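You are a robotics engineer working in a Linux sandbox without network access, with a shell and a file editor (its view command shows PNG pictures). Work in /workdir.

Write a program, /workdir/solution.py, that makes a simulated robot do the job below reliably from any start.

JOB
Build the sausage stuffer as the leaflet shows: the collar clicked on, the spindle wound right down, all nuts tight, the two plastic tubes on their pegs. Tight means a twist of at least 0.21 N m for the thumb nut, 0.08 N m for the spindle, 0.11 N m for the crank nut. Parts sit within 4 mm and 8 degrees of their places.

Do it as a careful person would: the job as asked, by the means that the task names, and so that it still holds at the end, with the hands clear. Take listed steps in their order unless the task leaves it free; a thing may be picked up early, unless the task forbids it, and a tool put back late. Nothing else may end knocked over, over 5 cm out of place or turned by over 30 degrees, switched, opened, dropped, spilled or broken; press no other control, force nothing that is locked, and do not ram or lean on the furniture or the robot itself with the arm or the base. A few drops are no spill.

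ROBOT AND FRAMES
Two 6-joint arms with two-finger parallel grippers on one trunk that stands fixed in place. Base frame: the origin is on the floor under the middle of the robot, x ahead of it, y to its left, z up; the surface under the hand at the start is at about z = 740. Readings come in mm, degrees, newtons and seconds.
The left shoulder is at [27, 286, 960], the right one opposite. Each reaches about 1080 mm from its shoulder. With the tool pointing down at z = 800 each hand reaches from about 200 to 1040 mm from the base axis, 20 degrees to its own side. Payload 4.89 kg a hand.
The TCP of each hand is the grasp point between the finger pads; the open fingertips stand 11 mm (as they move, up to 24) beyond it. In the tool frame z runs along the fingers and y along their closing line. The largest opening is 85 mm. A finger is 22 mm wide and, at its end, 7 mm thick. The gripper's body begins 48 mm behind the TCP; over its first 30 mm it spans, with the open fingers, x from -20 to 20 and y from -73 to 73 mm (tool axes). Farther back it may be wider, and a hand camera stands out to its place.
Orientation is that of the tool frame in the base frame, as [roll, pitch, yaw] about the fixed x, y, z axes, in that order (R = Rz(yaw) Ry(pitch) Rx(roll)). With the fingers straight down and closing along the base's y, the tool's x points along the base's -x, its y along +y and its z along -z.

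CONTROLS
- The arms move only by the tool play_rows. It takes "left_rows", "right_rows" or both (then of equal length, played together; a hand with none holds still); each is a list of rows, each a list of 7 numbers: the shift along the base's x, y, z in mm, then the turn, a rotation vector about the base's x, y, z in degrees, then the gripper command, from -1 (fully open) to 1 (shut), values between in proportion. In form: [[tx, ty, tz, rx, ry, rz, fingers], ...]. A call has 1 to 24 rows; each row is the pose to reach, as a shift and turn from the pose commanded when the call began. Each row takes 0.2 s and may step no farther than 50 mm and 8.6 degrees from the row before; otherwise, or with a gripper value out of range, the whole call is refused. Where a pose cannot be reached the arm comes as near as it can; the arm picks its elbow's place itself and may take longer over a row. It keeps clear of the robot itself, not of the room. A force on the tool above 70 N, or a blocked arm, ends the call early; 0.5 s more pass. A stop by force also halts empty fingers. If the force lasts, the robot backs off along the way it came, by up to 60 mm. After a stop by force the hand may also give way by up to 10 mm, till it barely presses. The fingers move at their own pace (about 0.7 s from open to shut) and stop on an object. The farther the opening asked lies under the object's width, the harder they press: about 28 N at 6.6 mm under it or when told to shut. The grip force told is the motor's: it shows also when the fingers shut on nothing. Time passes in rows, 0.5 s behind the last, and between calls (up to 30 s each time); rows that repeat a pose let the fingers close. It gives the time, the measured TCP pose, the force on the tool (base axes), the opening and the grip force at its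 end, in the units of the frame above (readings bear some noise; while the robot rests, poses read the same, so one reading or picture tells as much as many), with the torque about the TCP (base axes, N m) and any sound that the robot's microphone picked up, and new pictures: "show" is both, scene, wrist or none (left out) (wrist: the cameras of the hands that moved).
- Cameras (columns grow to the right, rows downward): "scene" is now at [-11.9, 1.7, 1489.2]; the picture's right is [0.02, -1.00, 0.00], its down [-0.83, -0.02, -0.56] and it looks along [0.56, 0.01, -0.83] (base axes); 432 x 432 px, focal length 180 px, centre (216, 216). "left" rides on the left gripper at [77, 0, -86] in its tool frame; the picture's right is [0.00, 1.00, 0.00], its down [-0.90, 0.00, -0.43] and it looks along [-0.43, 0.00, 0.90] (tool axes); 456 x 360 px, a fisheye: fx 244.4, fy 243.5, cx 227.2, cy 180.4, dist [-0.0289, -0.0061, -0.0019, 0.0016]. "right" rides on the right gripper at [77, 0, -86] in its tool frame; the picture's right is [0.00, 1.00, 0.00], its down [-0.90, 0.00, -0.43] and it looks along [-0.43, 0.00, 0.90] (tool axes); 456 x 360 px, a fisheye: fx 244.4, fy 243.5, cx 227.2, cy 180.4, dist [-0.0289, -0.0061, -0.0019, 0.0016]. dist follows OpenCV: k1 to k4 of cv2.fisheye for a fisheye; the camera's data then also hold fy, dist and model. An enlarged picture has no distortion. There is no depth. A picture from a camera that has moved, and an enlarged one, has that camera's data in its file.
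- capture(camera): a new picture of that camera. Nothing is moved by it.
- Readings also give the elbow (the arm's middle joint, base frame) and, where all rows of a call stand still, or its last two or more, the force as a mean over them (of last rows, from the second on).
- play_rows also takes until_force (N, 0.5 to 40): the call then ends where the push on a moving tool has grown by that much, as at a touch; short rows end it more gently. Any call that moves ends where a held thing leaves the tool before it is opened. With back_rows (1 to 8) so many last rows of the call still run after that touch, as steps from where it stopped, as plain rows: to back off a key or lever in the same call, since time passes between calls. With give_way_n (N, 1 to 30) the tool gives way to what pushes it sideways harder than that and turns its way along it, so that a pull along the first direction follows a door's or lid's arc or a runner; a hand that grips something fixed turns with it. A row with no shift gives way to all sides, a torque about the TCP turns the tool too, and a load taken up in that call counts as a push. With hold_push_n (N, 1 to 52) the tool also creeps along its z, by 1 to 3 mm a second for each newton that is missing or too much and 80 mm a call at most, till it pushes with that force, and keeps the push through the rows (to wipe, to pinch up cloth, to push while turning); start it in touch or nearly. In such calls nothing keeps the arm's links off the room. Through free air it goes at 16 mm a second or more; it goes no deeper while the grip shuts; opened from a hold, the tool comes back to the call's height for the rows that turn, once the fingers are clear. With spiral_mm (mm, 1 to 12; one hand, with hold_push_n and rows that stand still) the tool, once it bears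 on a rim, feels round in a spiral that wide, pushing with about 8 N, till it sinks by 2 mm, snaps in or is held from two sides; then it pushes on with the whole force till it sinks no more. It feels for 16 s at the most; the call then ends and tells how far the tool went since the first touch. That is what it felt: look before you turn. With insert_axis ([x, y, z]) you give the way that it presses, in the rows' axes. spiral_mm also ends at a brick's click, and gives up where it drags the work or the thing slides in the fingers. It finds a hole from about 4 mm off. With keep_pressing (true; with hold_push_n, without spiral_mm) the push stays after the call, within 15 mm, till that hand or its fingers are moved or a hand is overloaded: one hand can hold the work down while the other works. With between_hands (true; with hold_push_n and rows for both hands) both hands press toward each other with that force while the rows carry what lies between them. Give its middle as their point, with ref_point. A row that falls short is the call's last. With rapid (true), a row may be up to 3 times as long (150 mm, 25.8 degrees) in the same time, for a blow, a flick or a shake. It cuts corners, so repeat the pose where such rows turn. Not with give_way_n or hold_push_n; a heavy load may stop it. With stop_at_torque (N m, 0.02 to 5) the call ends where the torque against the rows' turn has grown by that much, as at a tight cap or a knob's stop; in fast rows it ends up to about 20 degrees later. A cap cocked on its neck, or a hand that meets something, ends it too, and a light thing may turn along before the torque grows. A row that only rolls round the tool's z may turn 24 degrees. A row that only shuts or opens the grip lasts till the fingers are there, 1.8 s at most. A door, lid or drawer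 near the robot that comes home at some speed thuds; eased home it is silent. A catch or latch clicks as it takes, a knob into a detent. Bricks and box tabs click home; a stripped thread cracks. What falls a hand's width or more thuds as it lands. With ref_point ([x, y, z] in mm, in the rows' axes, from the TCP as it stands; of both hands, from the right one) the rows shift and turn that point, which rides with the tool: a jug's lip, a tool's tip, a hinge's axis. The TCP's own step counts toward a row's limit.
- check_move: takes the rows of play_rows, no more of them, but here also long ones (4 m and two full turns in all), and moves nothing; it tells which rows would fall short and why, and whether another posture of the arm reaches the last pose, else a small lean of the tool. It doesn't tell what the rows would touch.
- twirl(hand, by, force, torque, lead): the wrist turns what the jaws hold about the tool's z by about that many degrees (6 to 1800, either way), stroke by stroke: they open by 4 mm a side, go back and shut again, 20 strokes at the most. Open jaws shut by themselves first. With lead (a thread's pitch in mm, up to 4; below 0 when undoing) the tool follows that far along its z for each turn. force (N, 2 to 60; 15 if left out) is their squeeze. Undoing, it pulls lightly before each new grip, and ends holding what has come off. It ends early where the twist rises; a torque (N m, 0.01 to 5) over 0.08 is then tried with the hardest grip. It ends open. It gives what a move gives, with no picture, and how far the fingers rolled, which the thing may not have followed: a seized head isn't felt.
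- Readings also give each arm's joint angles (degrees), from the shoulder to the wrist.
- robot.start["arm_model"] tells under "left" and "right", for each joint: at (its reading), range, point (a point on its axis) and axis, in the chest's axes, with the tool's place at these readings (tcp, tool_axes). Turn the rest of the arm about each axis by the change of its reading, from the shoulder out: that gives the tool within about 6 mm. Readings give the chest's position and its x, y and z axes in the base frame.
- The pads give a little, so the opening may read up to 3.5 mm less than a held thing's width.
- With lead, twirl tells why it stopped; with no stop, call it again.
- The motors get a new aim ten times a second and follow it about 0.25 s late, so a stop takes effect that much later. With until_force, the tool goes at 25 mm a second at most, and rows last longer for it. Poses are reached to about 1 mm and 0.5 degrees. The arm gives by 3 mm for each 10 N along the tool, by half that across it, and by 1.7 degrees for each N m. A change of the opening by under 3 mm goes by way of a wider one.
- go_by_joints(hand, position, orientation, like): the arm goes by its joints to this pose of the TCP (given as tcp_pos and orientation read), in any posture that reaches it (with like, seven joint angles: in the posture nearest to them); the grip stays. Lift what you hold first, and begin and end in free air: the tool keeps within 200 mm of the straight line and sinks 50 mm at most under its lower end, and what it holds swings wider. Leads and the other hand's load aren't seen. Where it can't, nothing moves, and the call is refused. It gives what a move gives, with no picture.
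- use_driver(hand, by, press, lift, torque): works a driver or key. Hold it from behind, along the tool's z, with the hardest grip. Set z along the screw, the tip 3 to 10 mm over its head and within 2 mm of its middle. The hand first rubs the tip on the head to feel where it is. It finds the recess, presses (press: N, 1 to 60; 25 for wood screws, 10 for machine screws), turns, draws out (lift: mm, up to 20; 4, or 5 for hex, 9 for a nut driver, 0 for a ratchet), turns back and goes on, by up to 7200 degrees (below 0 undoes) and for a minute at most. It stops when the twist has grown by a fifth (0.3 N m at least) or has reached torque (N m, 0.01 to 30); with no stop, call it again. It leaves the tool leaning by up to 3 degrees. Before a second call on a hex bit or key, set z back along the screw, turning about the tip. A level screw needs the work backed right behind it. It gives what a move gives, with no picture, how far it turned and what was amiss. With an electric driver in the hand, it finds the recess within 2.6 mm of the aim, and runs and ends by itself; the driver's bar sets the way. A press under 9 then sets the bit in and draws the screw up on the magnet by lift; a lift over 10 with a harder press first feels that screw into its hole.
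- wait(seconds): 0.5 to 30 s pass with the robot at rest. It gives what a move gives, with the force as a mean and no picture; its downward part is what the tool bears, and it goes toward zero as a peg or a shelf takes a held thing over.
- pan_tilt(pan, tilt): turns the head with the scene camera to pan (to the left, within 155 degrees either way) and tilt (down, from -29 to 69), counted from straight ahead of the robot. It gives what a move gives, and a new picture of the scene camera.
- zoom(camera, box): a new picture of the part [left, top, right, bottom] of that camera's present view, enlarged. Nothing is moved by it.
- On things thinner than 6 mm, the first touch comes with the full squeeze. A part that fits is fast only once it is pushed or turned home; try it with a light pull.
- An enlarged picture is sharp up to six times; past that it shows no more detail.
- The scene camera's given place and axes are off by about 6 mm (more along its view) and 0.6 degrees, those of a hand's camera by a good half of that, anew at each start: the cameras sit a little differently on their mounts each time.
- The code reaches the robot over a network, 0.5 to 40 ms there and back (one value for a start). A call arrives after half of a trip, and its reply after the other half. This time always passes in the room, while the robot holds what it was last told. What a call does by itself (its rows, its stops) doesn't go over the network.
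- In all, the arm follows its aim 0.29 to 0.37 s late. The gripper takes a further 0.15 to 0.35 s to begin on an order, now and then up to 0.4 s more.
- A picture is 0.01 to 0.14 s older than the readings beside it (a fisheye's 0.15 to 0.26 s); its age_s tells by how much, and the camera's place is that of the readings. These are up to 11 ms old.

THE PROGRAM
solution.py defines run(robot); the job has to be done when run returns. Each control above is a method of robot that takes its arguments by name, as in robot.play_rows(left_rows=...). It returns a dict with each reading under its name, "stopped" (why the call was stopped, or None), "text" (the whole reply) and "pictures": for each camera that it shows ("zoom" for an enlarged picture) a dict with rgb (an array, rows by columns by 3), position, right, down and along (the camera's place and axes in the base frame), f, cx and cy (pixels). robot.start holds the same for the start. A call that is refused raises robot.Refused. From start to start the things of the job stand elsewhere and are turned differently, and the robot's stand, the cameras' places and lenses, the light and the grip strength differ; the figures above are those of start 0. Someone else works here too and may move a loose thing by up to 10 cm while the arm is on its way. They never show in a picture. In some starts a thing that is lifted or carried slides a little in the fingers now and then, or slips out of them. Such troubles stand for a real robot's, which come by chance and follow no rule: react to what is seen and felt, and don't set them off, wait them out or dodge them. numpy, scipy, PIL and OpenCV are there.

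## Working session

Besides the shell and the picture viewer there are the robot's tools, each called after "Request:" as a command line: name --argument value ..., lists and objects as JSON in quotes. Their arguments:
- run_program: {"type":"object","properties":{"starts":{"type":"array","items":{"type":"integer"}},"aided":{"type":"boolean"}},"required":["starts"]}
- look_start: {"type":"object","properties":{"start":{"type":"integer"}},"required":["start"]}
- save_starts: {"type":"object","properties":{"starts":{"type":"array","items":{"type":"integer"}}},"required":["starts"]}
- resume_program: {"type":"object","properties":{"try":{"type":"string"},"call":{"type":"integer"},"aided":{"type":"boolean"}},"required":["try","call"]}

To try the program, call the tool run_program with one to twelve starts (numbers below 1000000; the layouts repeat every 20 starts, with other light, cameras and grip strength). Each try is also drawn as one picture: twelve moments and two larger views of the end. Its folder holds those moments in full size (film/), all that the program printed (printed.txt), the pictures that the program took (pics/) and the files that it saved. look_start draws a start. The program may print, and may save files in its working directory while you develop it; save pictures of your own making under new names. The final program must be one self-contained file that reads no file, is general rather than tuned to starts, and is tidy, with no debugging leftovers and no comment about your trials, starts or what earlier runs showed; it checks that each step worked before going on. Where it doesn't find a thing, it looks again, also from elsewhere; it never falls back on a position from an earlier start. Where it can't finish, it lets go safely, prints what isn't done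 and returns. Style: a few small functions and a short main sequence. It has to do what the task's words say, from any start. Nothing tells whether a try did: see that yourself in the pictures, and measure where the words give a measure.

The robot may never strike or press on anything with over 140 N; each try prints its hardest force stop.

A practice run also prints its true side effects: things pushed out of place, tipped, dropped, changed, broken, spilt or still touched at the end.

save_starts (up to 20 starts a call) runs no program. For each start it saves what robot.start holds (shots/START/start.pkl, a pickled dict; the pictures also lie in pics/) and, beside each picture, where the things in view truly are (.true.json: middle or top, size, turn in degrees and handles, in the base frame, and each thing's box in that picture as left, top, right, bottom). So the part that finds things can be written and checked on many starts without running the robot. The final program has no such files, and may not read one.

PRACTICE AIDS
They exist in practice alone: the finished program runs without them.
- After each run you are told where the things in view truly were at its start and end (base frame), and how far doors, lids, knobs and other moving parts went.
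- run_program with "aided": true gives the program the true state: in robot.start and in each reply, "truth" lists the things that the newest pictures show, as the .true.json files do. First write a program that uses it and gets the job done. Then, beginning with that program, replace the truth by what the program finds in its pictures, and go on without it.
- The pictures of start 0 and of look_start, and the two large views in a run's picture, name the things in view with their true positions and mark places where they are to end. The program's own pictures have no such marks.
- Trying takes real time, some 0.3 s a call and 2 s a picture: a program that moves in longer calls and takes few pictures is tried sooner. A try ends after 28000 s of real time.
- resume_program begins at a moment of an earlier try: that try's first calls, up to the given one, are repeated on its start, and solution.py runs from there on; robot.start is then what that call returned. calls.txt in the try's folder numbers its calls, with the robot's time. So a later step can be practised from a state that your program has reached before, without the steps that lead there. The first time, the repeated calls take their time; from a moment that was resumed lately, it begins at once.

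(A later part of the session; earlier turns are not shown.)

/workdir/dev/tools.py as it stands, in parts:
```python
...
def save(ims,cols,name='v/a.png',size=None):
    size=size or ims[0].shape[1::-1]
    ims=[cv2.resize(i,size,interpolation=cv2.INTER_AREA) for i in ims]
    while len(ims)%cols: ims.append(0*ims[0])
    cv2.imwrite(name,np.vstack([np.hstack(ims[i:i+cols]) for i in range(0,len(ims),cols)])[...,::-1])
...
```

Request:
run_program --starts '[614,621,623,625,626,629,630,633,636,637,639]'

```text
start 614: the program ran to its end; ended at 1837 s after 778 calls; force stops 0; side effects: none; picture: runs/040_start614/film.png
truly, at the start (base frame, mm): stuffer base middle [566.0, -163.0, 825.0], turned -92.0 degrees; stuffer barrel middle [634.0, 20.0, 790.0], turned -90.0 degrees; steel tube middle [444.0, -10.0, 766.0], turned -90.0 degrees; locking fork middle [555.0, 10.0, 777.0], turned -90.0 degrees; piston middle [647.0, 170.0, 794.0], turned -90.0 degrees; piston seal middle [373.0, 228.0, 753.0], turned -50.0 degrees; seal plate middle [502.0, 200.0, 765.0], turned -10.0 degrees; stuffer bridge middle [564.0, -378.0, 765.0], turned 120.0 degrees; spacer middle [660.0, -350.0, 810.0], turned -90.0 degrees; washer middle [515.0, -350.0, 757.0], turned -90.0 degrees; white tube middle [670.0, -527.0, 790.0], turned -104.0 degrees; spacer middle [660.0, -405.0, 810.0], turned -90.0 degrees; washer middle [515.0, -405.0, 757.0], turned -90.0 degrees; black tube middle [703.0, -613.0, 782.0], turned 76.0 degrees; crank middle [517.0, -592.0, 759.0], turned 10.0 degrees; stem collar middle [523.0, 58.0, 755.0], turned 28.0 degrees
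truly, at the end (base frame, mm): stuffer base middle [566.0, -163.0, 825.0], turned -92.0 degrees; stuffer barrel middle [554.0, -163.0, 798.0], turned -91.0 degrees; steel tube middle [473.0, -162.0, 773.0], turned -91.0 degrees; locking fork middle [508.0, -162.0, 785.0], turned -92.0 degrees; piston middle [567.0, -164.0, 806.0], turned -30.0 degrees; piston seal middle [567.0, -164.0, 772.0], turned -88.0 degrees; seal plate middle [568.0, -164.0, 786.0], turned -41.0 degrees; stuffer bridge middle [566.0, -163.0, 890.0], turned -91.0 degrees; spacer middle [567.0, -89.0, 818.0], turned -24.0 degrees; washer middle [568.0, -89.0, 894.0], turned -82.0 degrees; white tube middle [501.0, -88.0, 798.0], turned -26.0 degrees; spacer middle [564.0, -237.0, 818.0], turned -44.0 degrees; washer middle [565.0, -237.0, 894.0], turned -95.0 degrees; black tube middle [496.0, -235.0, 798.0], turned 47.0 degrees; crank middle [552.0, -187.0, 951.0], turned -121.0 degrees; stem collar middle [567.0, -164.0, 802.0], turned -8.0 degrees
Trouble with the collar: it has been moved.

start 621: the program ran to its end; ended at 1775 s after 746 calls; force stops 0; side effects: none; picture: runs/040_start621/film.png
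truly, at the start (base frame, mm): stuffer base middle [664.0, -137.0, 825.0], turned -87.0 degrees; stuffer barrel middle [722.0, 65.0, 790.0], turned -87.0 degrees; steel tube middle [535.0, 26.0, 766.0], turned -87.0 degrees; locking fork middle [644.0, 51.0, 777.0], turned -87.0 degrees; piston middle [728.0, 216.0, 794.0], turned -87.0 degrees; piston seal middle [512.0, 227.0, 760.0], turned 85.0 degrees; seal plate middle [624.0, 210.0, 765.0], turned -87.0 degrees; stuffer bridge middle [685.0, -370.0, 765.0], turned -90.0 degrees; spacer middle [760.0, -300.0, 810.0], turned -90.0 degrees; washer middle [615.0, -300.0, 757.0], turned -90.0 degrees; white tube middle [761.0, -410.0, 790.0], turned 40.0 degrees; spacer middle [760.0, -355.0, 810.0], turned -90.0 degrees; washer middle [615.0, -355.0, 757.0], turned -90.0 degrees; black tube middle [729.0, -495.0, 790.0], turned -14.0 degrees; crank middle [837.0, -530.0, 763.0], turned 100.0 degrees; stem collar middle [476.0, 86.0, 755.0], turned -15.0 degrees
truly, at the end (base frame, mm): stuffer base middle [664.0, -137.0, 825.0], turned -87.0 degrees; stuffer barrel middle [652.0, -138.0, 798.0], turned -88.0 degrees; steel tube middle [571.0, -142.0, 773.0], turned -87.0 degrees; locking fork middle [607.0, -141.0, 785.0], turned -88.0 degrees; piston middle [664.0, -138.0, 806.0], turned -156.0 degrees; piston seal middle [664.0, -137.0, 772.0], turned 79.0 degrees; seal plate middle [664.0, -138.0, 786.0], turned -106.0 degrees; stuffer bridge middle [664.0, -137.0, 890.0], turned 93.0 degrees; spacer middle [660.0, -63.0, 818.0], turned -155.0 degrees; washer middle [660.0, -63.0, 894.0], turned -92.0 degrees; white tube middle [593.0, -68.0, 798.0], turned 17.0 degrees; spacer middle [668.0, -211.0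, 818.0], turned 160.0 degrees; washer middle [668.0, -212.0, 894.0], turned -78.0 degrees; black tube middle [599.0, -214.0, 798.0], turned -77.0 degrees; crank middle [679.0, -160.0, 951.0], turned -56.0 degrees; stem collar middle [664.0, -138.0, 802.0], turned 105.0 degrees
Trouble with the steel tube: it has slipped out of the fingers.
Trouble with the piston: it has been moved.

start 623: the program ran to its end; ended at 1726 s after 744 calls; force stops 0; side effects: none; picture: runs/040_start623/film.png
truly, at the start (base frame, mm): stuffer base middle [680.0, -180.0, 825.0], turned -90.0 degrees; stuffer barrel middle [716.0, 19.0, 790.0], turned -95.0 degrees; steel tube middle [524.0, 4.0, 766.0], turned -95.0 degrees; locking fork middle [636.0, 15.0, 777.0], turned -95.0 degrees; piston middle [741.0, 167.0, 794.0], turned -95.0 degrees; piston seal middle [511.0, -161.0, 744.0], turned -107.0 degrees; seal plate middle [637.0, 175.0, 765.0], turned -95.0 degrees; stuffer bridge middle [685.0, -420.0, 765.0], turned -90.0 degrees; spacer middle [760.0, -350.0, 810.0], turned -90.0 degrees; washer middle [615.0, -350.0, 757.0], turned -90.0 degrees; white tube middle [792.0, -490.0, 790.0], turned -94.0 degrees; spacer middle [760.0, -405.0, 810.0], turned -90.0 degrees; washer middle [615.0, -405.0, 757.0], turned -90.0 degrees; black tube middle [702.0, -672.0, 782.0], turned 54.0 degrees; crank middle [538.0, -356.0, 771.0], turned -84.0 degrees; stem collar middle [583.0, 61.0, 755.0], turned 88.0 degrees
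truly, at the end (base frame, mm): stuffer base middle [680.0, -180.0, 825.0], turned -90.0 degrees; stuffer barrel middle [667.0, -180.0, 798.0], turned -89.0 degrees; steel tube middle [586.0, -181.0, 773.0], turned -89.0 degrees; locking fork middle [622.0, -180.0, 785.0], turned -89.0 degrees; piston middle [680.0, -180.0, 806.0], turned -137.0 degrees; piston seal middle [680.0, -180.0, 772.0], turned -165.0 degrees; seal plate middle [681.0, -180.0, 786.0], turned -155.0 degrees; stuffer bridge middle [680.0, -180.0, 890.0], turned 90.0 degrees; spacer middle [680.0, -106.0, 818.0], turned -24.0 degrees; washer middle [679.0, -107.0, 894.0], turned -112.0 degrees; white tube middle [612.0, -106.0, 798.0], turned -156.0 degrees; spacer middle [680.0, -254.0, 818.0], turned -142.0 degrees; washer middle [680.0, -253.0, 894.0], turned -113.0 degrees; black tube middle [612.0, -252.0, 798.0], turned -172.0 degrees; crank middle [684.0, -207.0, 951.0], turned -83.0 degrees; stem collar middle [680.0, -180.0, 802.0], turned 60.0 degrees
Trouble with the crank: it has been moved.

start 625: the program ran to its end; ended at 1809 s after 785 calls; force stops 0; side effects: none; picture: runs/040_start625/film.png
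truly, at the start (base frame, mm): stuffer base middle [592.0, -26.0, 825.0], turned -90.0 degrees; stuffer barrel middle [686.0, 171.0, 790.0], turned -89.0 degrees; steel tube middle [497.0, 139.0, 766.0], turned -89.0 degrees; locking fork middle [608.0, 160.0, 777.0], turned -89.0 degrees; piston middle [698.0, 321.0, 794.0], turned -89.0 degrees; piston seal middle [441.0, 308.0, 758.0], turned 60.0 degrees; seal plate middle [566.0, 357.0, 764.0], turned -169.0 degrees; stuffer bridge middle [591.0, -298.0, 765.0], turned 45.0 degrees; spacer middle [710.0, -200.0, 810.0], turned -90.0 degrees; washer middle [565.0, -200.0, 757.0], turned -90.0 degrees; white tube middle [710.0, -340.0, 790.0], turned -90.0 degrees; spacer middle [710.0, -255.0, 810.0], turned -90.0 degrees; washer middle [565.0, -255.0, 757.0], turned -90.0 degrees; black tube middle [602.0, -507.0, 782.0], turned -1.0 degrees; crank middle [763.0, -435.0, 763.0], turned 88.0 degrees; stem collar middle [401.0, 209.0, 747.0], turned -162.0 degrees
truly, at the end (base frame, mm): stuffer base middle [592.0, -26.0, 825.0], turned -90.0 degrees; stuffer barrel middle [580.0, -26.0, 798.0], turned -89.0 degrees; steel tube middle [498.0, -28.0, 773.0], turned -89.0 degrees; locking fork middle [534.0, -26.0, 785.0], turned -90.0 degrees; piston middle [593.0, -26.0, 806.0], turned -162.0 degrees; piston seal middle [592.0, -26.0, 772.0], turned -35.0 degrees; seal plate middle [594.0, -26.0, 786.0], turned 110.0 degrees; stuffer bridge middle [592.0, -26.0, 890.0], turned 90.0 degrees; spacer middle [592.0, 48.0, 818.0], turned -67.0 degrees; washer middle [593.0, 48.0, 894.0], turned -85.0 degrees; white tube middle [525.0, 47.0, 798.0], turned -27.0 degrees; spacer middle [592.0, -100.0, 818.0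], turned -92.0 degrees; washer middle [592.0, -100.0, 894.0], turned -90.0 degrees; black tube middle [524.0, -98.0, 798.0], turned 104.0 degrees; crank middle [584.0, -52.0, 951.0], turned -108.0 degrees; stem collar middle [593.0, -26.0, 802.0], turned 150.0 degrees
Trouble with the crank: it has slipped out of the fingers.

start 626: the program ran to its end; ended at 1882 s after 803 calls; force stops 0; side effects: none; picture: runs/040_start626/film.png
truly, at the start (base frame, mm): stuffer base middle [506.0, -63.0, 825.0], turned -89.0 degrees; stuffer barrel middle [580.0, 121.0, 790.0], turned -89.0 degrees; steel tube middle [391.0, 89.0, 766.0], turned -89.0 degrees; locking fork middle [501.0, 110.0, 777.0], turned -89.0 degrees; piston middle [592.0, 271.0, 794.0], turned -89.0 degrees; piston seal middle [329.0, 324.0, 753.0], turned 90.0 degrees; seal plate middle [474.0, 363.0, 754.0], turned 102.0 degrees; stuffer bridge middle [535.0, -320.0, 765.0], turned -90.0 degrees; spacer middle [610.0, -250.0, 810.0], turned -90.0 degrees; washer middle [465.0, -250.0, 757.0], turned -90.0 degrees; white tube middle [564.0, -459.0, 790.0], turned 128.0 degrees; spacer middle [610.0, -305.0, 810.0], turned -90.0 degrees; washer middle [465.0, -305.0, 757.0], turned -90.0 degrees; black tube middle [633.0, -475.0, 790.0], turned -10.0 degrees; crank middle [445.0, -431.0, 779.0], turned 69.0 degrees; stem collar middle [323.0, 218.0, 755.0], turned -97.0 degrees
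truly, at the end (base frame, mm): stuffer base middle [506.0, -63.0, 825.0], turned -89.0 degrees; stuffer barrel middle [494.0, -63.0, 798.0], turned -89.0 degrees; steel tube middle [413.0, -64.0, 773.0], turned -89.0 degrees; locking fork middle [448.0, -64.0, 785.0], turned -89.0 degrees; piston middle [508.0, -63.0, 806.0], turned -116.0 degrees; piston seal middle [508.0, -62.0, 772.0], turned -72.0 degrees; seal plate middle [509.0, -63.0, 786.0], turned -36.0 degrees; stuffer bridge middle [507.0, -63.0, 890.0], turned 91.0 degrees; spacer middle [505.0, 11.0, 818.0], turned -163.0 degrees; washer middle [505.0, 12.0, 894.0], turned -96.0 degrees; white tube middle [437.0, 10.0, 798.0], turned 174.0 degrees; spacer middle [507.0, -137.0, 818.0], turned 36.0 degrees; washer middle [507.0, -136.0, 894.0], turned -83.0 degrees; black tube middle [440.0, -137.0, 798.0], turned -23.0 degrees; crank middle [511.0, -90.0, 951.0], turned -83.0 degrees; stem collar middle [508.0, -63.0, 802.0], turned -92.0 degrees
Trouble with the thumb nut: it has been moved.

start 629: the program ran to its end; ended at 2149 s after 775 calls; force stops 0; side effects: none; picture: runs/040_start629/film.png
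truly, at the start (base frame, mm): stuffer base middle [560.0, -17.0, 825.0], turned -94.0 degrees; stuffer barrel middle [626.0, 179.0, 790.0], turned -88.0 degrees; steel tube middle [438.0, 141.0, 766.0], turned -88.0 degrees; locking fork middle [548.0, 166.0, 777.0], turned -88.0 degrees; piston middle [633.0, 329.0, 794.0], turned -88.0 degrees; piston seal middle [404.0, 415.0, 749.0], turned 128.0 degrees; seal plate middle [522.0, 341.0, 764.0], turned 8.0 degrees; stuffer bridge middle [584.0, -232.0, 765.0], turned 95.0 degrees; spacer middle [660.0, -200.0, 810.0], turned -90.0 degrees; washer middle [515.0, -200.0, 757.0], turned -90.0 degrees; white tube middle [628.0, -412.0, 790.0], turned -164.0 degrees; spacer middle [660.0, -255.0, 810.0], turned -90.0 degrees; washer middle [515.0, -255.0, 757.0], turned -90.0 degrees; black tube middle [725.0, -495.0, 751.0], turned 39.0 degrees; crank middle [759.0, -341.0, 763.0], turned 109.0 degrees; stem collar middle [391.0, 238.0, 755.0], turned -75.0 degrees
truly, at the end (base frame, mm): stuffer base middle [560.0, -17.0, 825.0], turned -94.0 degrees; stuffer barrel middle [548.0, -17.0, 798.0], turned -94.0 degrees; steel tube middle [467.0, -11.0, 773.0], turned -93.0 degrees; locking fork middle [503.0, -12.0, 785.0], turned -94.0 degrees; piston middle [560.0, -17.0, 806.0], turned -147.0 degrees; piston seal middle [560.0, -17.0, 772.0], turned -19.0 degrees; seal plate middle [560.0, -17.0, 786.0], turned 6.0 degrees; stuffer bridge middle [560.0, -17.0, 890.0], turned 86.0 degrees; spacer middle [565.0, 57.0, 818.0], turned -137.0 degrees; washer middle [565.0, 57.0, 894.0], turned -95.0 degrees; white tube middle [498.0, 60.0, 798.0], turned 166.0 degrees; spacer middle [555.0, -91.0, 818.0],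 turned 19.0 degrees; washer middle [556.0, -91.0, 894.0], turned -103.0 degrees; black tube middle [487.0, -86.0, 798.0], turned -141.0 degrees; crank middle [556.0, -44.0, 951.0], turned -101.0 degrees; stem collar middle [560.0, -17.0, 802.0], turned -79.0 degrees
Trouble with the bridge: it has slipped out of the fingers.

start 630: the program ran to its end; ended at 1772 s after 740 calls; force stops 0; side effects: none; picture: runs/040_start630/film.png
truly, at the start (base frame, mm): stuffer base middle [554.0, -96.0, 825.0], turned -92.0 degrees; stuffer barrel middle [634.0, 120.0, 790.0], turned -90.0 degrees; steel tube middle [444.0, 90.0, 766.0], turned -90.0 degrees; locking fork middle [555.0, 110.0, 777.0], turned -90.0 degrees; piston middle [647.0, 270.0, 794.0], turned -90.0 degrees; piston seal middle [391.0, 355.0, 749.0], turned -154.0 degrees; seal plate middle [543.0, 270.0, 765.0], turned -90.0 degrees; stuffer bridge middle [585.0, -320.0, 765.0], turned -90.0 degrees; spacer middle [660.0, -250.0, 810.0], turned -90.0 degrees; washer middle [515.0, -250.0, 757.0], turned -90.0 degrees; white tube middle [672.0, -359.0, 790.0], turned -139.0 degrees; spacer middle [660.0, -305.0, 810.0], turned -90.0 degrees; washer middle [515.0, -305.0, 757.0], turned -90.0 degrees; black tube middle [673.0, -556.0, 751.0], turned -4.0 degrees; crank middle [478.0, -477.0, 771.0], turned 170.0 degrees; stem collar middle [346.0, 147.0, 747.0], turned -173.0 degrees
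truly, at the end (base frame, mm): stuffer base middle [554.0, -96.0, 825.0], turned -92.0 degrees; stuffer barrel middle [541.0, -96.0, 798.0], turned -94.0 degrees; steel tube middle [461.0, -91.0, 773.0], turned -97.0 degrees; locking fork middle [497.0, -94.0, 785.0], turned -92.0 degrees; piston middle [556.0, -98.0, 806.0], turned -120.0 degrees; piston seal middle [555.0, -97.0, 772.0], turned 53.0 degrees; seal plate middle [555.0, -98.0, 786.0], turned -85.0 degrees; stuffer bridge middle [554.0, -96.0, 890.0], turned 88.0 degrees; spacer middle [557.0, -22.0, 818.0], turned -39.0 degrees; washer middle [557.0, -22.0, 894.0], turned -116.0 degrees; white tube middle [490.0, -20.0, 798.0], turned -152.0 degrees; spacer middle [551.0, -170.0, 818.0], turned -149.0 degrees; washer middle [552.0, -170.0, 894.0], turned -85.0 degrees; black tube middle [484.0, -166.0, 798.0], turned -157.0 degrees; crank middle [539.0, -119.0, 951.0], turned -123.0 degrees; stem collar middle [556.0, -98.0, 802.0], turned 131.0 degrees

start 633: the program ran to its end; ended at 1939 s after 794 calls; force stops 0; side effects: none; picture: runs/040_start633/film.png
truly, at the start (base frame, mm): stuffer base middle [500.0, -34.0, 825.0], turned -90.0 degrees; stuffer barrel middle [561.0, 154.0, 790.0], turned -94.0 degrees; steel tube middle [370.0, 136.0, 766.0], turned -94.0 degrees; locking fork middle [481.0, 149.0, 777.0], turned -94.0 degrees; piston middle [583.0, 303.0, 794.0], turned -94.0 degrees; piston seal middle [332.0, 343.0, 755.0], turned 33.0 degrees; seal plate middle [466.0, 403.0, 754.0], turned 38.0 degrees; stuffer bridge middle [535.0, -270.0, 765.0], turned -90.0 degrees; spacer middle [610.0, -200.0, 810.0], turned -90.0 degrees; washer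 middle [465.0, -200.0, 757.0], turned -90.0 degrees; white tube middle [601.0, -314.0, 790.0], turned -171.0 degrees; spacer middle [610.0, -255.0, 810.0], turned -90.0 degrees; washer middle [465.0, -255.0, 757.0], turned -90.0 degrees; black tube middle [511.0, -511.0, 751.0], turned -172.0 degrees; crank middle [673.0, -415.0, 763.0], turned 68.0 degrees; stem collar middle [421.0, 199.0, 755.0], turned -45.0 degrees
truly, at the end (base frame, mm): stuffer base middle [500.0, -34.0, 825.0], turned -90.0 degrees; stuffer barrel middle [486.0, -35.0, 798.0], turned -90.0 degrees; steel tube middle [406.0, -34.0, 773.0], turned -90.0 degrees; locking fork middle [442.0, -34.0, 785.0], turned -90.0 degrees; piston middle [500.0, -36.0, 806.0], turned -148.0 degrees; piston seal middle [500.0, -35.0, 772.0], turned -82.0 degrees; seal plate middle [501.0, -36.0, 786.0], turned -163.0 degrees; stuffer bridge middle [500.0, -34.0, 890.0], turned -90.0 degrees; spacer middle [500.0, 40.0, 818.0], turned -68.0 degrees; washer middle [500.0, 40.0, 894.0], turned -95.0 degrees; white tube middle [433.0, 38.0, 798.0], turned 146.0 degrees; spacer middle [499.0, -108.0, 818.0], turned -113.0 degrees; washer middle [499.0, -109.0, 894.0], turned -83.0 degrees; black tube middle [432.0, -106.0, 798.0], turned 64.0 degrees; crank middle [510.0, -60.0, 951.0], turned -68.0 degrees; stem collar middle [500.0, -36.0, 802.0], turned -66.0 degrees

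start 636: the program ran to its end; ended at 1894 s after 753 calls; force stops 0; side effects: none; picture: runs/040_start636/film.png
truly, at the start (base frame, mm): stuffer base middle [515.0, -66.0, 825.0], turned -85.0 degrees; stuffer barrel middle [582.0, 129.0, 790.0], turned -90.0 degrees; steel tube middle [393.0, 99.0, 766.0], turned -90.0 degrees; locking fork middle [504.0, 119.0, 777.0], turned -90.0 degrees; piston middle [595.0, 279.0, 794.0], turned -90.0 degrees; piston seal middle [346.0, 363.0, 750.0], turned -84.0 degrees; seal plate middle [491.0, 279.0, 765.0], turned -90.0 degrees; stuffer bridge middle [696.0, -452.0, 749.0], turned -111.0 degrees; spacer middle [610.0, -250.0, 810.0], turned -90.0 degrees; washer middle [465.0, -250.0, 757.0], turned -90.0 degrees; white tube middle [593.0, -368.0, 790.0], turned 21.0 degrees; spacer middle [610.0, -305.0, 810.0], turned -90.0 degrees; washer middle [465.0, -305.0, 757.0], turned -90.0 degrees; black tube middle [554.0, -562.0, 782.0], turned -40.0 degrees; crank middle [422.0, -522.0, 763.0], turned 158.0 degrees; stem collar middle [376.0, 269.0, 755.0], turned -98.0 degrees
truly, at the end (base frame, mm): stuffer base middle [515.0, -66.0, 825.0], turned -85.0 degrees; stuffer barrel middle [503.0, -67.0, 798.0], turned -86.0 degrees; steel tube middle [422.0, -72.0, 773.0], turned -90.0 degrees; locking fork middle [458.0, -71.0, 785.0], turned -85.0 degrees; piston middle [516.0, -67.0, 806.0], turned -162.0 degrees; piston seal middle [515.0, -67.0, 772.0], turned -91.0 degrees; seal plate middle [516.0, -68.0, 786.0], turned -101.0 degrees; stuffer bridge middle [515.0, -65.0, 890.0], turned -85.0 degrees; spacer middle [509.0, 8.0, 818.0], turned -26.0 degrees; washer middle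 [510.0, 8.0, 894.0], turned -108.0 degrees; white tube middle [442.0, 2.0, 798.0], turned -63.0 degrees; spacer middle [521.0, -139.0, 818.0], turned -77.0 degrees; washer middle [521.0, -139.0, 894.0], turned -77.0 degrees; black tube middle [454.0, -144.0, 798.0], turned 63.0 degrees; crank middle [532.0, -88.0, 951.0], turned -54.0 degrees; stem collar middle [516.0, -67.0, 802.0], turned -91.0 degrees
Trouble with the barrel: it has slipped out of the fingers.
Trouble with the bridge: it has been moved.

start 637: the program ran to its end; ended at 2388 s after 771 calls; force stops 0; side effects: none; picture: runs/040_start637/film.png
truly, at the start (base frame, mm): stuffer base middle [522.0, 31.0, 825.0], turned -88.0 degrees; stuffer barrel middle [584.0, 220.0, 790.0], turned -90.0 degrees; steel tube middle [394.0, 190.0, 766.0], turned -90.0 degrees; locking fork middle [505.0, 210.0, 777.0], turned -90.0 degrees; piston middle [597.0, 370.0, 794.0], turned -90.0 degrees; piston seal middle [323.0, 382.0, 754.0], turned 31.0 degrees; seal plate middle [493.0, 370.0, 765.0], turned -90.0 degrees; stuffer bridge middle [535.0, -196.0, 765.0], turned 97.0 degrees; spacer middle [610.0, -150.0, 810.0], turned -90.0 degrees; washer middle [465.0, -150.0, 757.0], turned -90.0 degrees; white tube middle [635.0, -327.0, 790.0], turned -46.0 degrees; spacer middle [610.0, -205.0, 810.0], turned -90.0 degrees; washer middle [465.0, -205.0, 757.0], turned -90.0 degrees; black tube middle [489.0, -478.0, 782.0], turned -36.0 degrees; crank middle [344.0, -341.0, 771.0], turned -86.0 degrees; stem collar middle [364.0, 287.0, 755.0], turned 63.0 degrees
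truly, at the end (base frame, mm): stuffer base middle [522.0, 31.0, 825.0], turned -88.0 degrees; stuffer barrel middle [509.0, 30.0, 798.0], turned -91.0 degrees; steel tube middle [428.0, 32.0, 773.0], turned -93.0 degrees; locking fork middle [464.0, 30.0, 785.0], turned -88.0 degrees; piston middle [523.0, 30.0, 806.0], turned -145.0 degrees; piston seal middle [523.0, 30.0, 772.0], turned 29.0 degrees; seal plate middle [524.0, 29.0, 786.0], turned 141.0 degrees; stuffer bridge middle [522.0, 31.0, 890.0], turned 92.0 degrees; spacer middle [520.0, 104.0, 818.0], turned -23.0 degrees; washer middle [520.0, 104.0, 894.0], turned -93.0 degrees; white tube middle [452.0, 102.0, 798.0], turned -72.0 degrees; spacer middle [524.0, -44.0, 818.0], turned -112.0 degrees; washer middle [524.0, -43.0, 894.0], turned -67.0 degrees; black tube middle [456.0, -44.0, 798.0], turned -60.0 degrees; crank middle [513.0, 5.0, 951.0], turned -110.0 degrees; stem collar middle [523.0, 30.0, 802.0], turned -57.0 degrees

start 639: the program ran to its end; ended at 1758 s after 726 calls; force stops 0; side effects: none; picture: runs/040_start639/film.png
truly, at the start (base frame, mm): stuffer base middle [463.0, -79.0, 825.0], turned -90.0 degrees; stuffer barrel middle [534.0, 120.0, 790.0], turned -90.0 degrees; steel tube middle [344.0, 90.0, 766.0], turned -90.0 degrees; locking fork middle [455.0, 110.0, 777.0], turned -90.0 degrees; piston middle [547.0, 270.0, 794.0], turned -90.0 degrees; piston seal middle [294.0, -8.0, 744.0], turned -65.0 degrees; seal plate middle [302.0, 189.0, 757.0], turned -77.0 degrees; stuffer bridge middle [528.0, -549.0, 749.0], turned -22.0 degrees; spacer middle [560.0, -250.0, 810.0], turned -90.0 degrees; washer middle [415.0, -250.0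, 757.0], turned -90.0 degrees; white tube middle [560.0, -390.0, 790.0], turned -90.0 degrees; spacer middle [560.0, -305.0, 810.0], turned -90.0 degrees; washer middle [415.0, -305.0, 757.0], turned -90.0 degrees; black tube middle [560.0, -460.0, 790.0], turned -90.0 degrees; crank middle [621.0, -352.0, 763.0], turned -107.0 degrees; stem collar middle [463.0, 202.0, 755.0], turned 22.0 degrees
truly, at the end (base frame, mm): stuffer base middle [463.0, -79.0, 825.0], turned -90.0 degrees; stuffer barrel middle [450.0, -80.0, 798.0], turned -90.0 degrees; steel tube middle [369.0, -81.0, 773.0], turned -89.0 degrees; locking fork middle [405.0, -79.0, 785.0], turned -90.0 degrees; piston middle [463.0, -82.0, 806.0], turned -160.0 degrees; piston seal middle [463.0, -81.0, 772.0], turned -83.0 degrees; seal plate middle [463.0, -82.0, 786.0], turned -93.0 degrees; stuffer bridge middle [463.0, -79.0, 890.0], turned 90.0 degrees; spacer middle [463.0, -6.0, 818.0], turned -67.0 degrees; washer middle [463.0, -6.0, 894.0], turned -83.0 degrees; white tube middle [396.0, -6.0, 798.0], turned -118.0 degrees; spacer middle [463.0, -154.0, 818.0], turned -22.0 degrees; washer middle [463.0, -153.0, 894.0], turned -95.0 degrees; black tube middle [395.0, -153.0, 798.0], turned -107.0 degrees; crank middle [465.0, -107.0, 951.0], turned -88.0 degrees; stem collar middle [463.0, -82.0, 802.0], turned 31.0 degrees
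```

```bash
cd /workdir; cmp solution.py v/final_b.py && echo same; ls runs/040_start621 runs/040_start621/film; python3 - <<'EOF'
from PIL import Image
import glob
print(Image.open('runs/040_start621/film.png').size)
for f in sorted(glob.glob('runs/040_start621/film/*')): print(f, Image.open(f).size if f.endswith(('png','jpg')) else '')
EOF
for d in runs/040_start*; do echo $d $(grep -c twirl $d/calls.txt) "$(cat $d/printed.txt | tr '\n' ' ')"; done; grep -n "open(\|truth\|imwrite\|\.save\|pickle" solution.py
```

```text
same
runs/040_start621:
calls.txt
film
film.png
pics
printed.txt
solution.py

runs/040_start621/film:
00_0s.png
01_45s.png
02_91s.png
03_171s.png
04_244s.png
05_382s.png
06_532s.png
07_770s.png
08_962s.png
09_1240s.png
10_1463s.png
11_1775s.png
(1280, 1000)
runs/040_start621/film/00_0s.png (640, 400)
runs/040_start621/film/01_45s.png (640, 400)
runs/040_start621/film/02_91s.png (640, 400)
runs/040_start621/film/03_171s.png (640, 400)
runs/040_start621/film/04_244s.png (640, 400)
runs/040_start621/film/05_382s.png (640, 400)
runs/040_start621/film/06_532s.png (640, 400)
runs/040_start621/film/07_770s.png (640, 400)
runs/040_start621/film/08_962s.png (640, 400)
runs/040_start621/film/09_1240s.png (640, 400)
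runs/040_start621/film/10_1463s.png (640, 400)
runs/040_start621/film/11_1775s.png (640, 400)
runs/040_start614 13 Trouble with the collar: it has been moved. 
runs/040_start621 13 Trouble with the steel tube: it has slipped out of the fingers. Trouble with the piston: it has been moved. 
runs/040_start623 13 Trouble with the crank: it has been moved. 
runs/040_start625 13 Trouble with the crank: it has slipped out of the fingers. 
runs/040_start626 13 Trouble with the thumb nut: it has been moved. 
runs/040_start629 17 Trouble with the bridge: it has slipped out of the fingers. 
runs/040_start630 13 
runs/040_start633 14 
runs/040_start636 13 Trouble with the barrel: it has slipped out of the fingers. Trouble with the bridge: it has been moved. 
runs/040_start637 21 
runs/040_start639 13 
```

View /workdir/runs/040_start636/film.png

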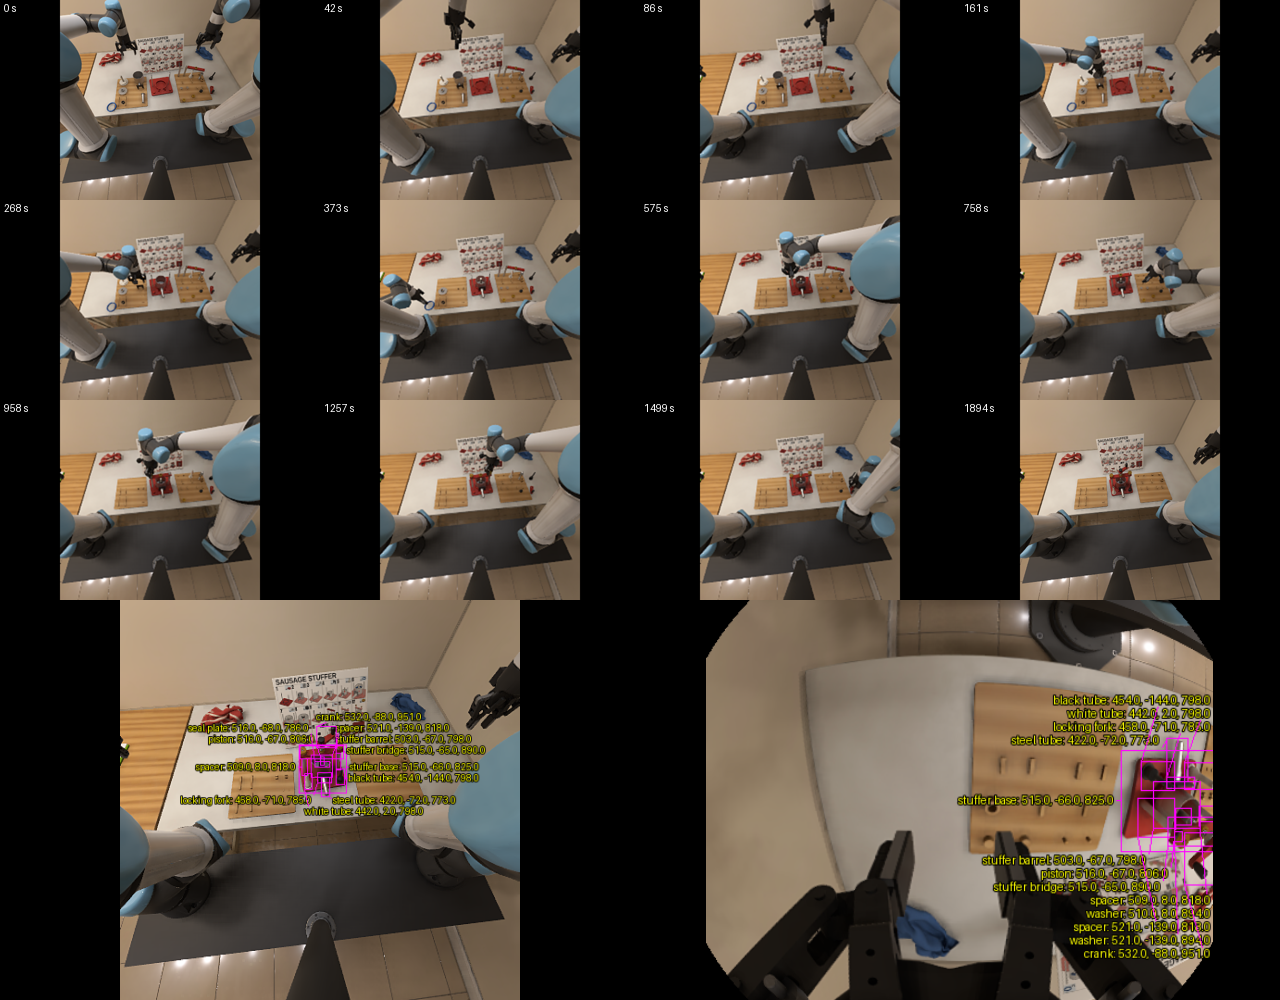

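```bash
cd /workdir; python3 - <<'EOF'
from PIL import Image, ImageDraw
import glob,os
rows=[]
for d in sorted(glob.glob('runs/040_start*')):
    calls=[l.split() for l in open(d+'/calls.txt')]
    zs=sorted(glob.glob(d+'/pics/*_zoom.png'),key=lambda f:int(os.path.basename(f).split('_')[0]))
    k=-1; n=0; out=[]; t=[]
    for i,c in enumerate(calls):
        if c[-1]=='twirl': n+=1; t.append(round(float(c[1])-float(calls[i-1][1])))
        if c[-1]=='zoom':
            k+=1
            if n: out.append((zs[k],n,t)); n=0; t=[]
    print(d,k+1==len(zs),[o[2] for o in out])
    rows.append((d[-3:],out))
S=200
im=Image.new('RGB',(8*S,6*S))
for r,(name,out) in enumerate(rows):
    for c,(f,n,_) in enumerate(out[-4:]):
        p=Image.open(f).convert('RGB').resize((S,S)); ImageDraw.Draw(p).text((3,3),f'{name} #{c} x{n}',fill=(255,255,0))
        im.paste(p,((r%2*4+c)*S,r//2*S))
im.save('dev/nuts040.png')
EOF
```

```text
runs/040_start614 True [[64, 64, 24], [63, 64, 26], [40, 30, 31, 15], [63, 65, 47]]
runs/040_start621 True [[64, 64, 25], [65, 65, 24], [39, 31, 31, 15], [64, 64, 48]]
runs/040_start623 True [[63, 63, 24], [62, 64, 24], [21, 29, 29, 38], [64, 63, 38]]
runs/040_start625 True [[63, 64, 24], [62, 63, 24], [38, 30, 31, 13], [64, 63, 46]]
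runs/040_start626 True [[64, 64, 24], [66, 65, 66], [39, 30, 31, 15], [64, 63, 36]]
runs/040_start629 True [[66, 64, 69, 68, 66, 67, 71], [63, 63, 63], [38, 30, 31, 15], [63, 63, 46]]
runs/040_start630 True [[65, 66, 25], [64, 65, 26], [39, 31, 30, 14], [65, 65, 48]]
runs/040_start633 True [[64, 64, 75], [64, 63, 62, 59], [39, 30, 30, 14], [64, 63, 37]]
runs/040_start636 True [[65, 65, 42], [66, 65, 40], [40, 31, 31, 15], [67, 65, 38]]
runs/040_start637 True [[64, 64, 68, 65, 66], [62, 62, 67, 67, 69, 75, 66, 69], [45], [38, 30, 29, 15], [62, 62, 45]]
runs/040_start639 True [[63, 64, 25], [63, 64, 25], [38, 30, 30, 14], [63, 64, 46]]
```

View /workdir/dev/nuts040.png

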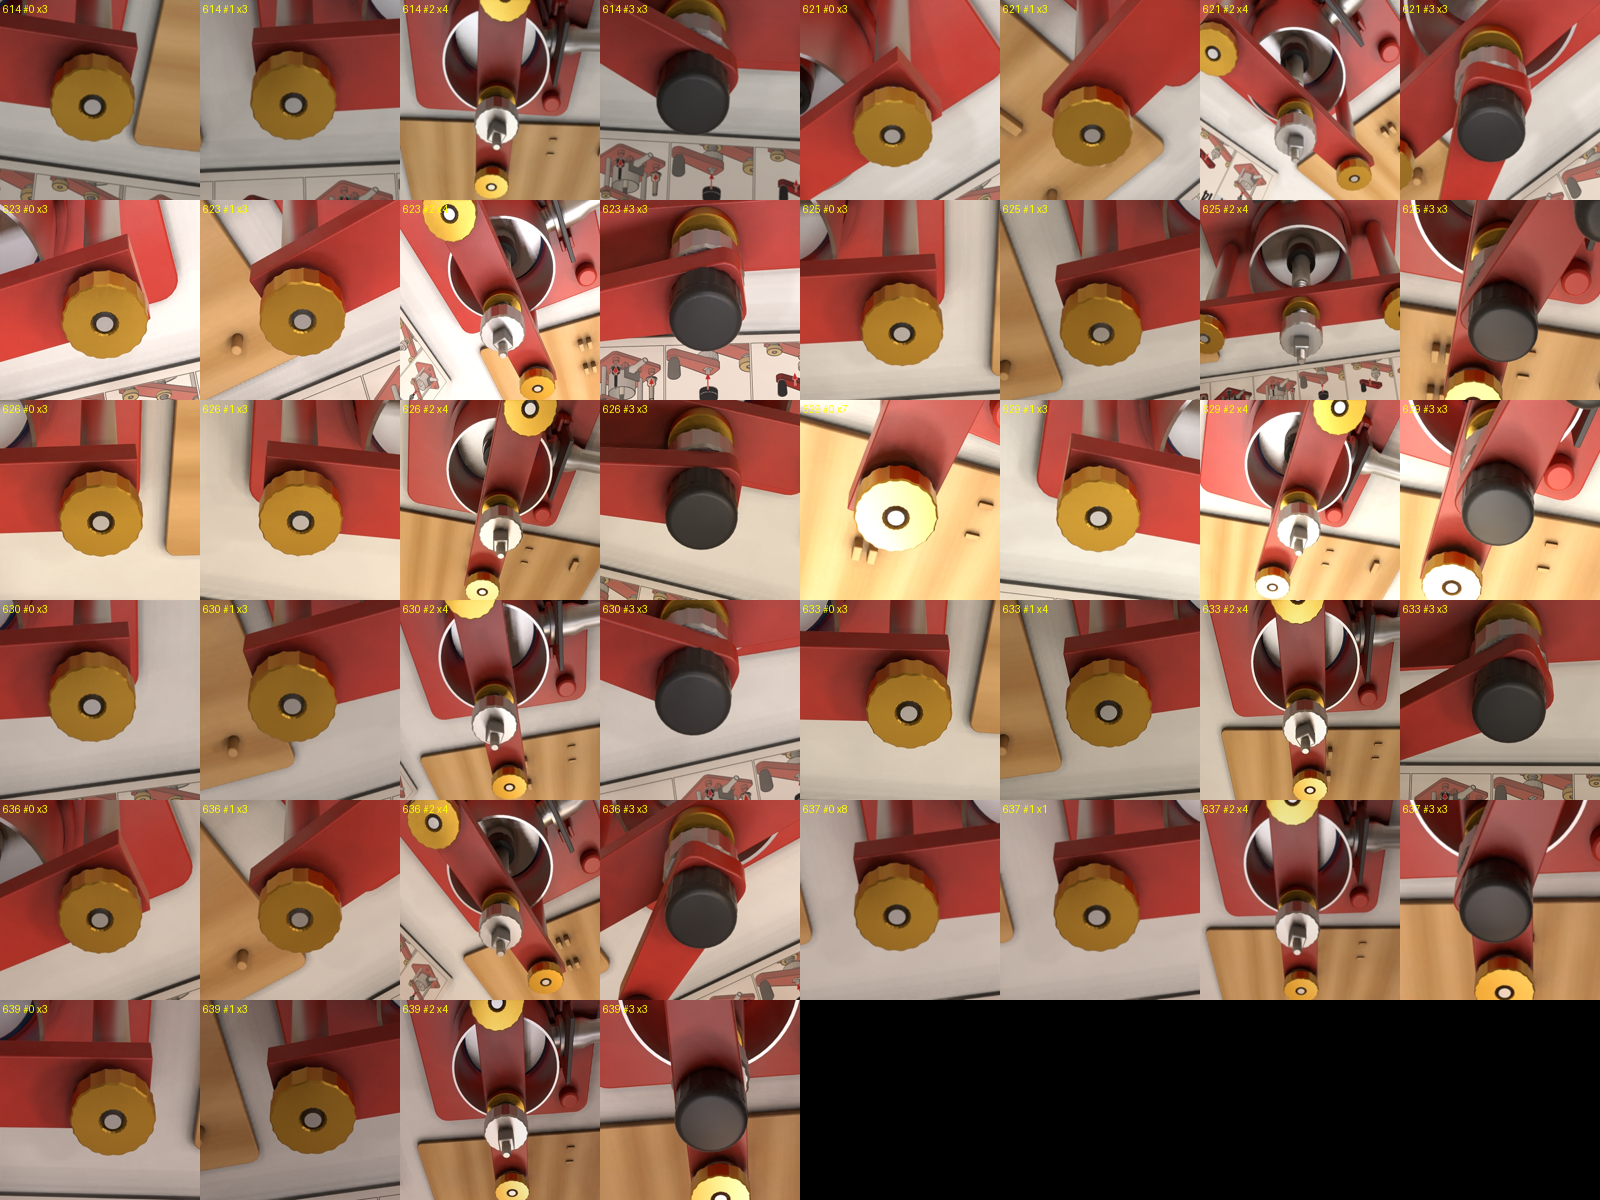

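```bash
cd /workdir; grep -n "def twirl" -A14 solution.py; cmp solution.py runs/040_start621/solution.py && echo "tested file is final"; grep -n "print(" solution.py; head -20 solution.py
```

```text
838:    def twirl(self, **options):
839-        """Turns what the fingers hold, stroke by stroke. Returns how far, and whether it has become tight."""
840-        reply = self.robot.twirl(hand=self.name, **options)
841-        self.read(reply)
842-        self.asked = self.opening
843-        return float(reply["fingers rolled"]), "rose to the torque" in (self.stopped or "")
844-
845-    def settle(self, goal, point=np.zeros(3), axis=None):
846-        """Corrects the pose until a point of the tool lies on the line through its goal along the axis."""
847-        axis = goal[:3, 2] if axis is None else axis
848-        for attempt in range(6):
849-            miss = apply(goal, point) - apply(self.pose, point)
850-            askew = norm(step_to(self.pose, goal)[3:]) > 0.45 + 0.1 * attempt
851-            if not askew and norm(np.cross(miss, axis)) < 0.4 + 0.05 * attempt and abs(miss @ axis) < 2:
852-                return
tested file is final
1844:            print(f"Trouble with the {part.name}: {trouble}.")
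1882:        print(f"Had to stop: {error!r}.")
1885:        print("Not done:", ", ".join(missing))
"""Builds the sausage stuffer of the leaflet.

Every part is known as a small solid model. The head camera finds the parts, the hand cameras
fit the models' edges to measure them on the table, in the fingers and in place, and each
grip and each insertion is chosen for its clearance and checked by touch and by sight.
"""
import bisect
import contextlib
import dataclasses
import functools
import heapq
import itertools
import math

import cv2
import numpy as np
from scipy.spatial import KDTree
from scipy.spatial.transform import Rotation

inv, norm = np.linalg.inv, np.linalg.norm
```

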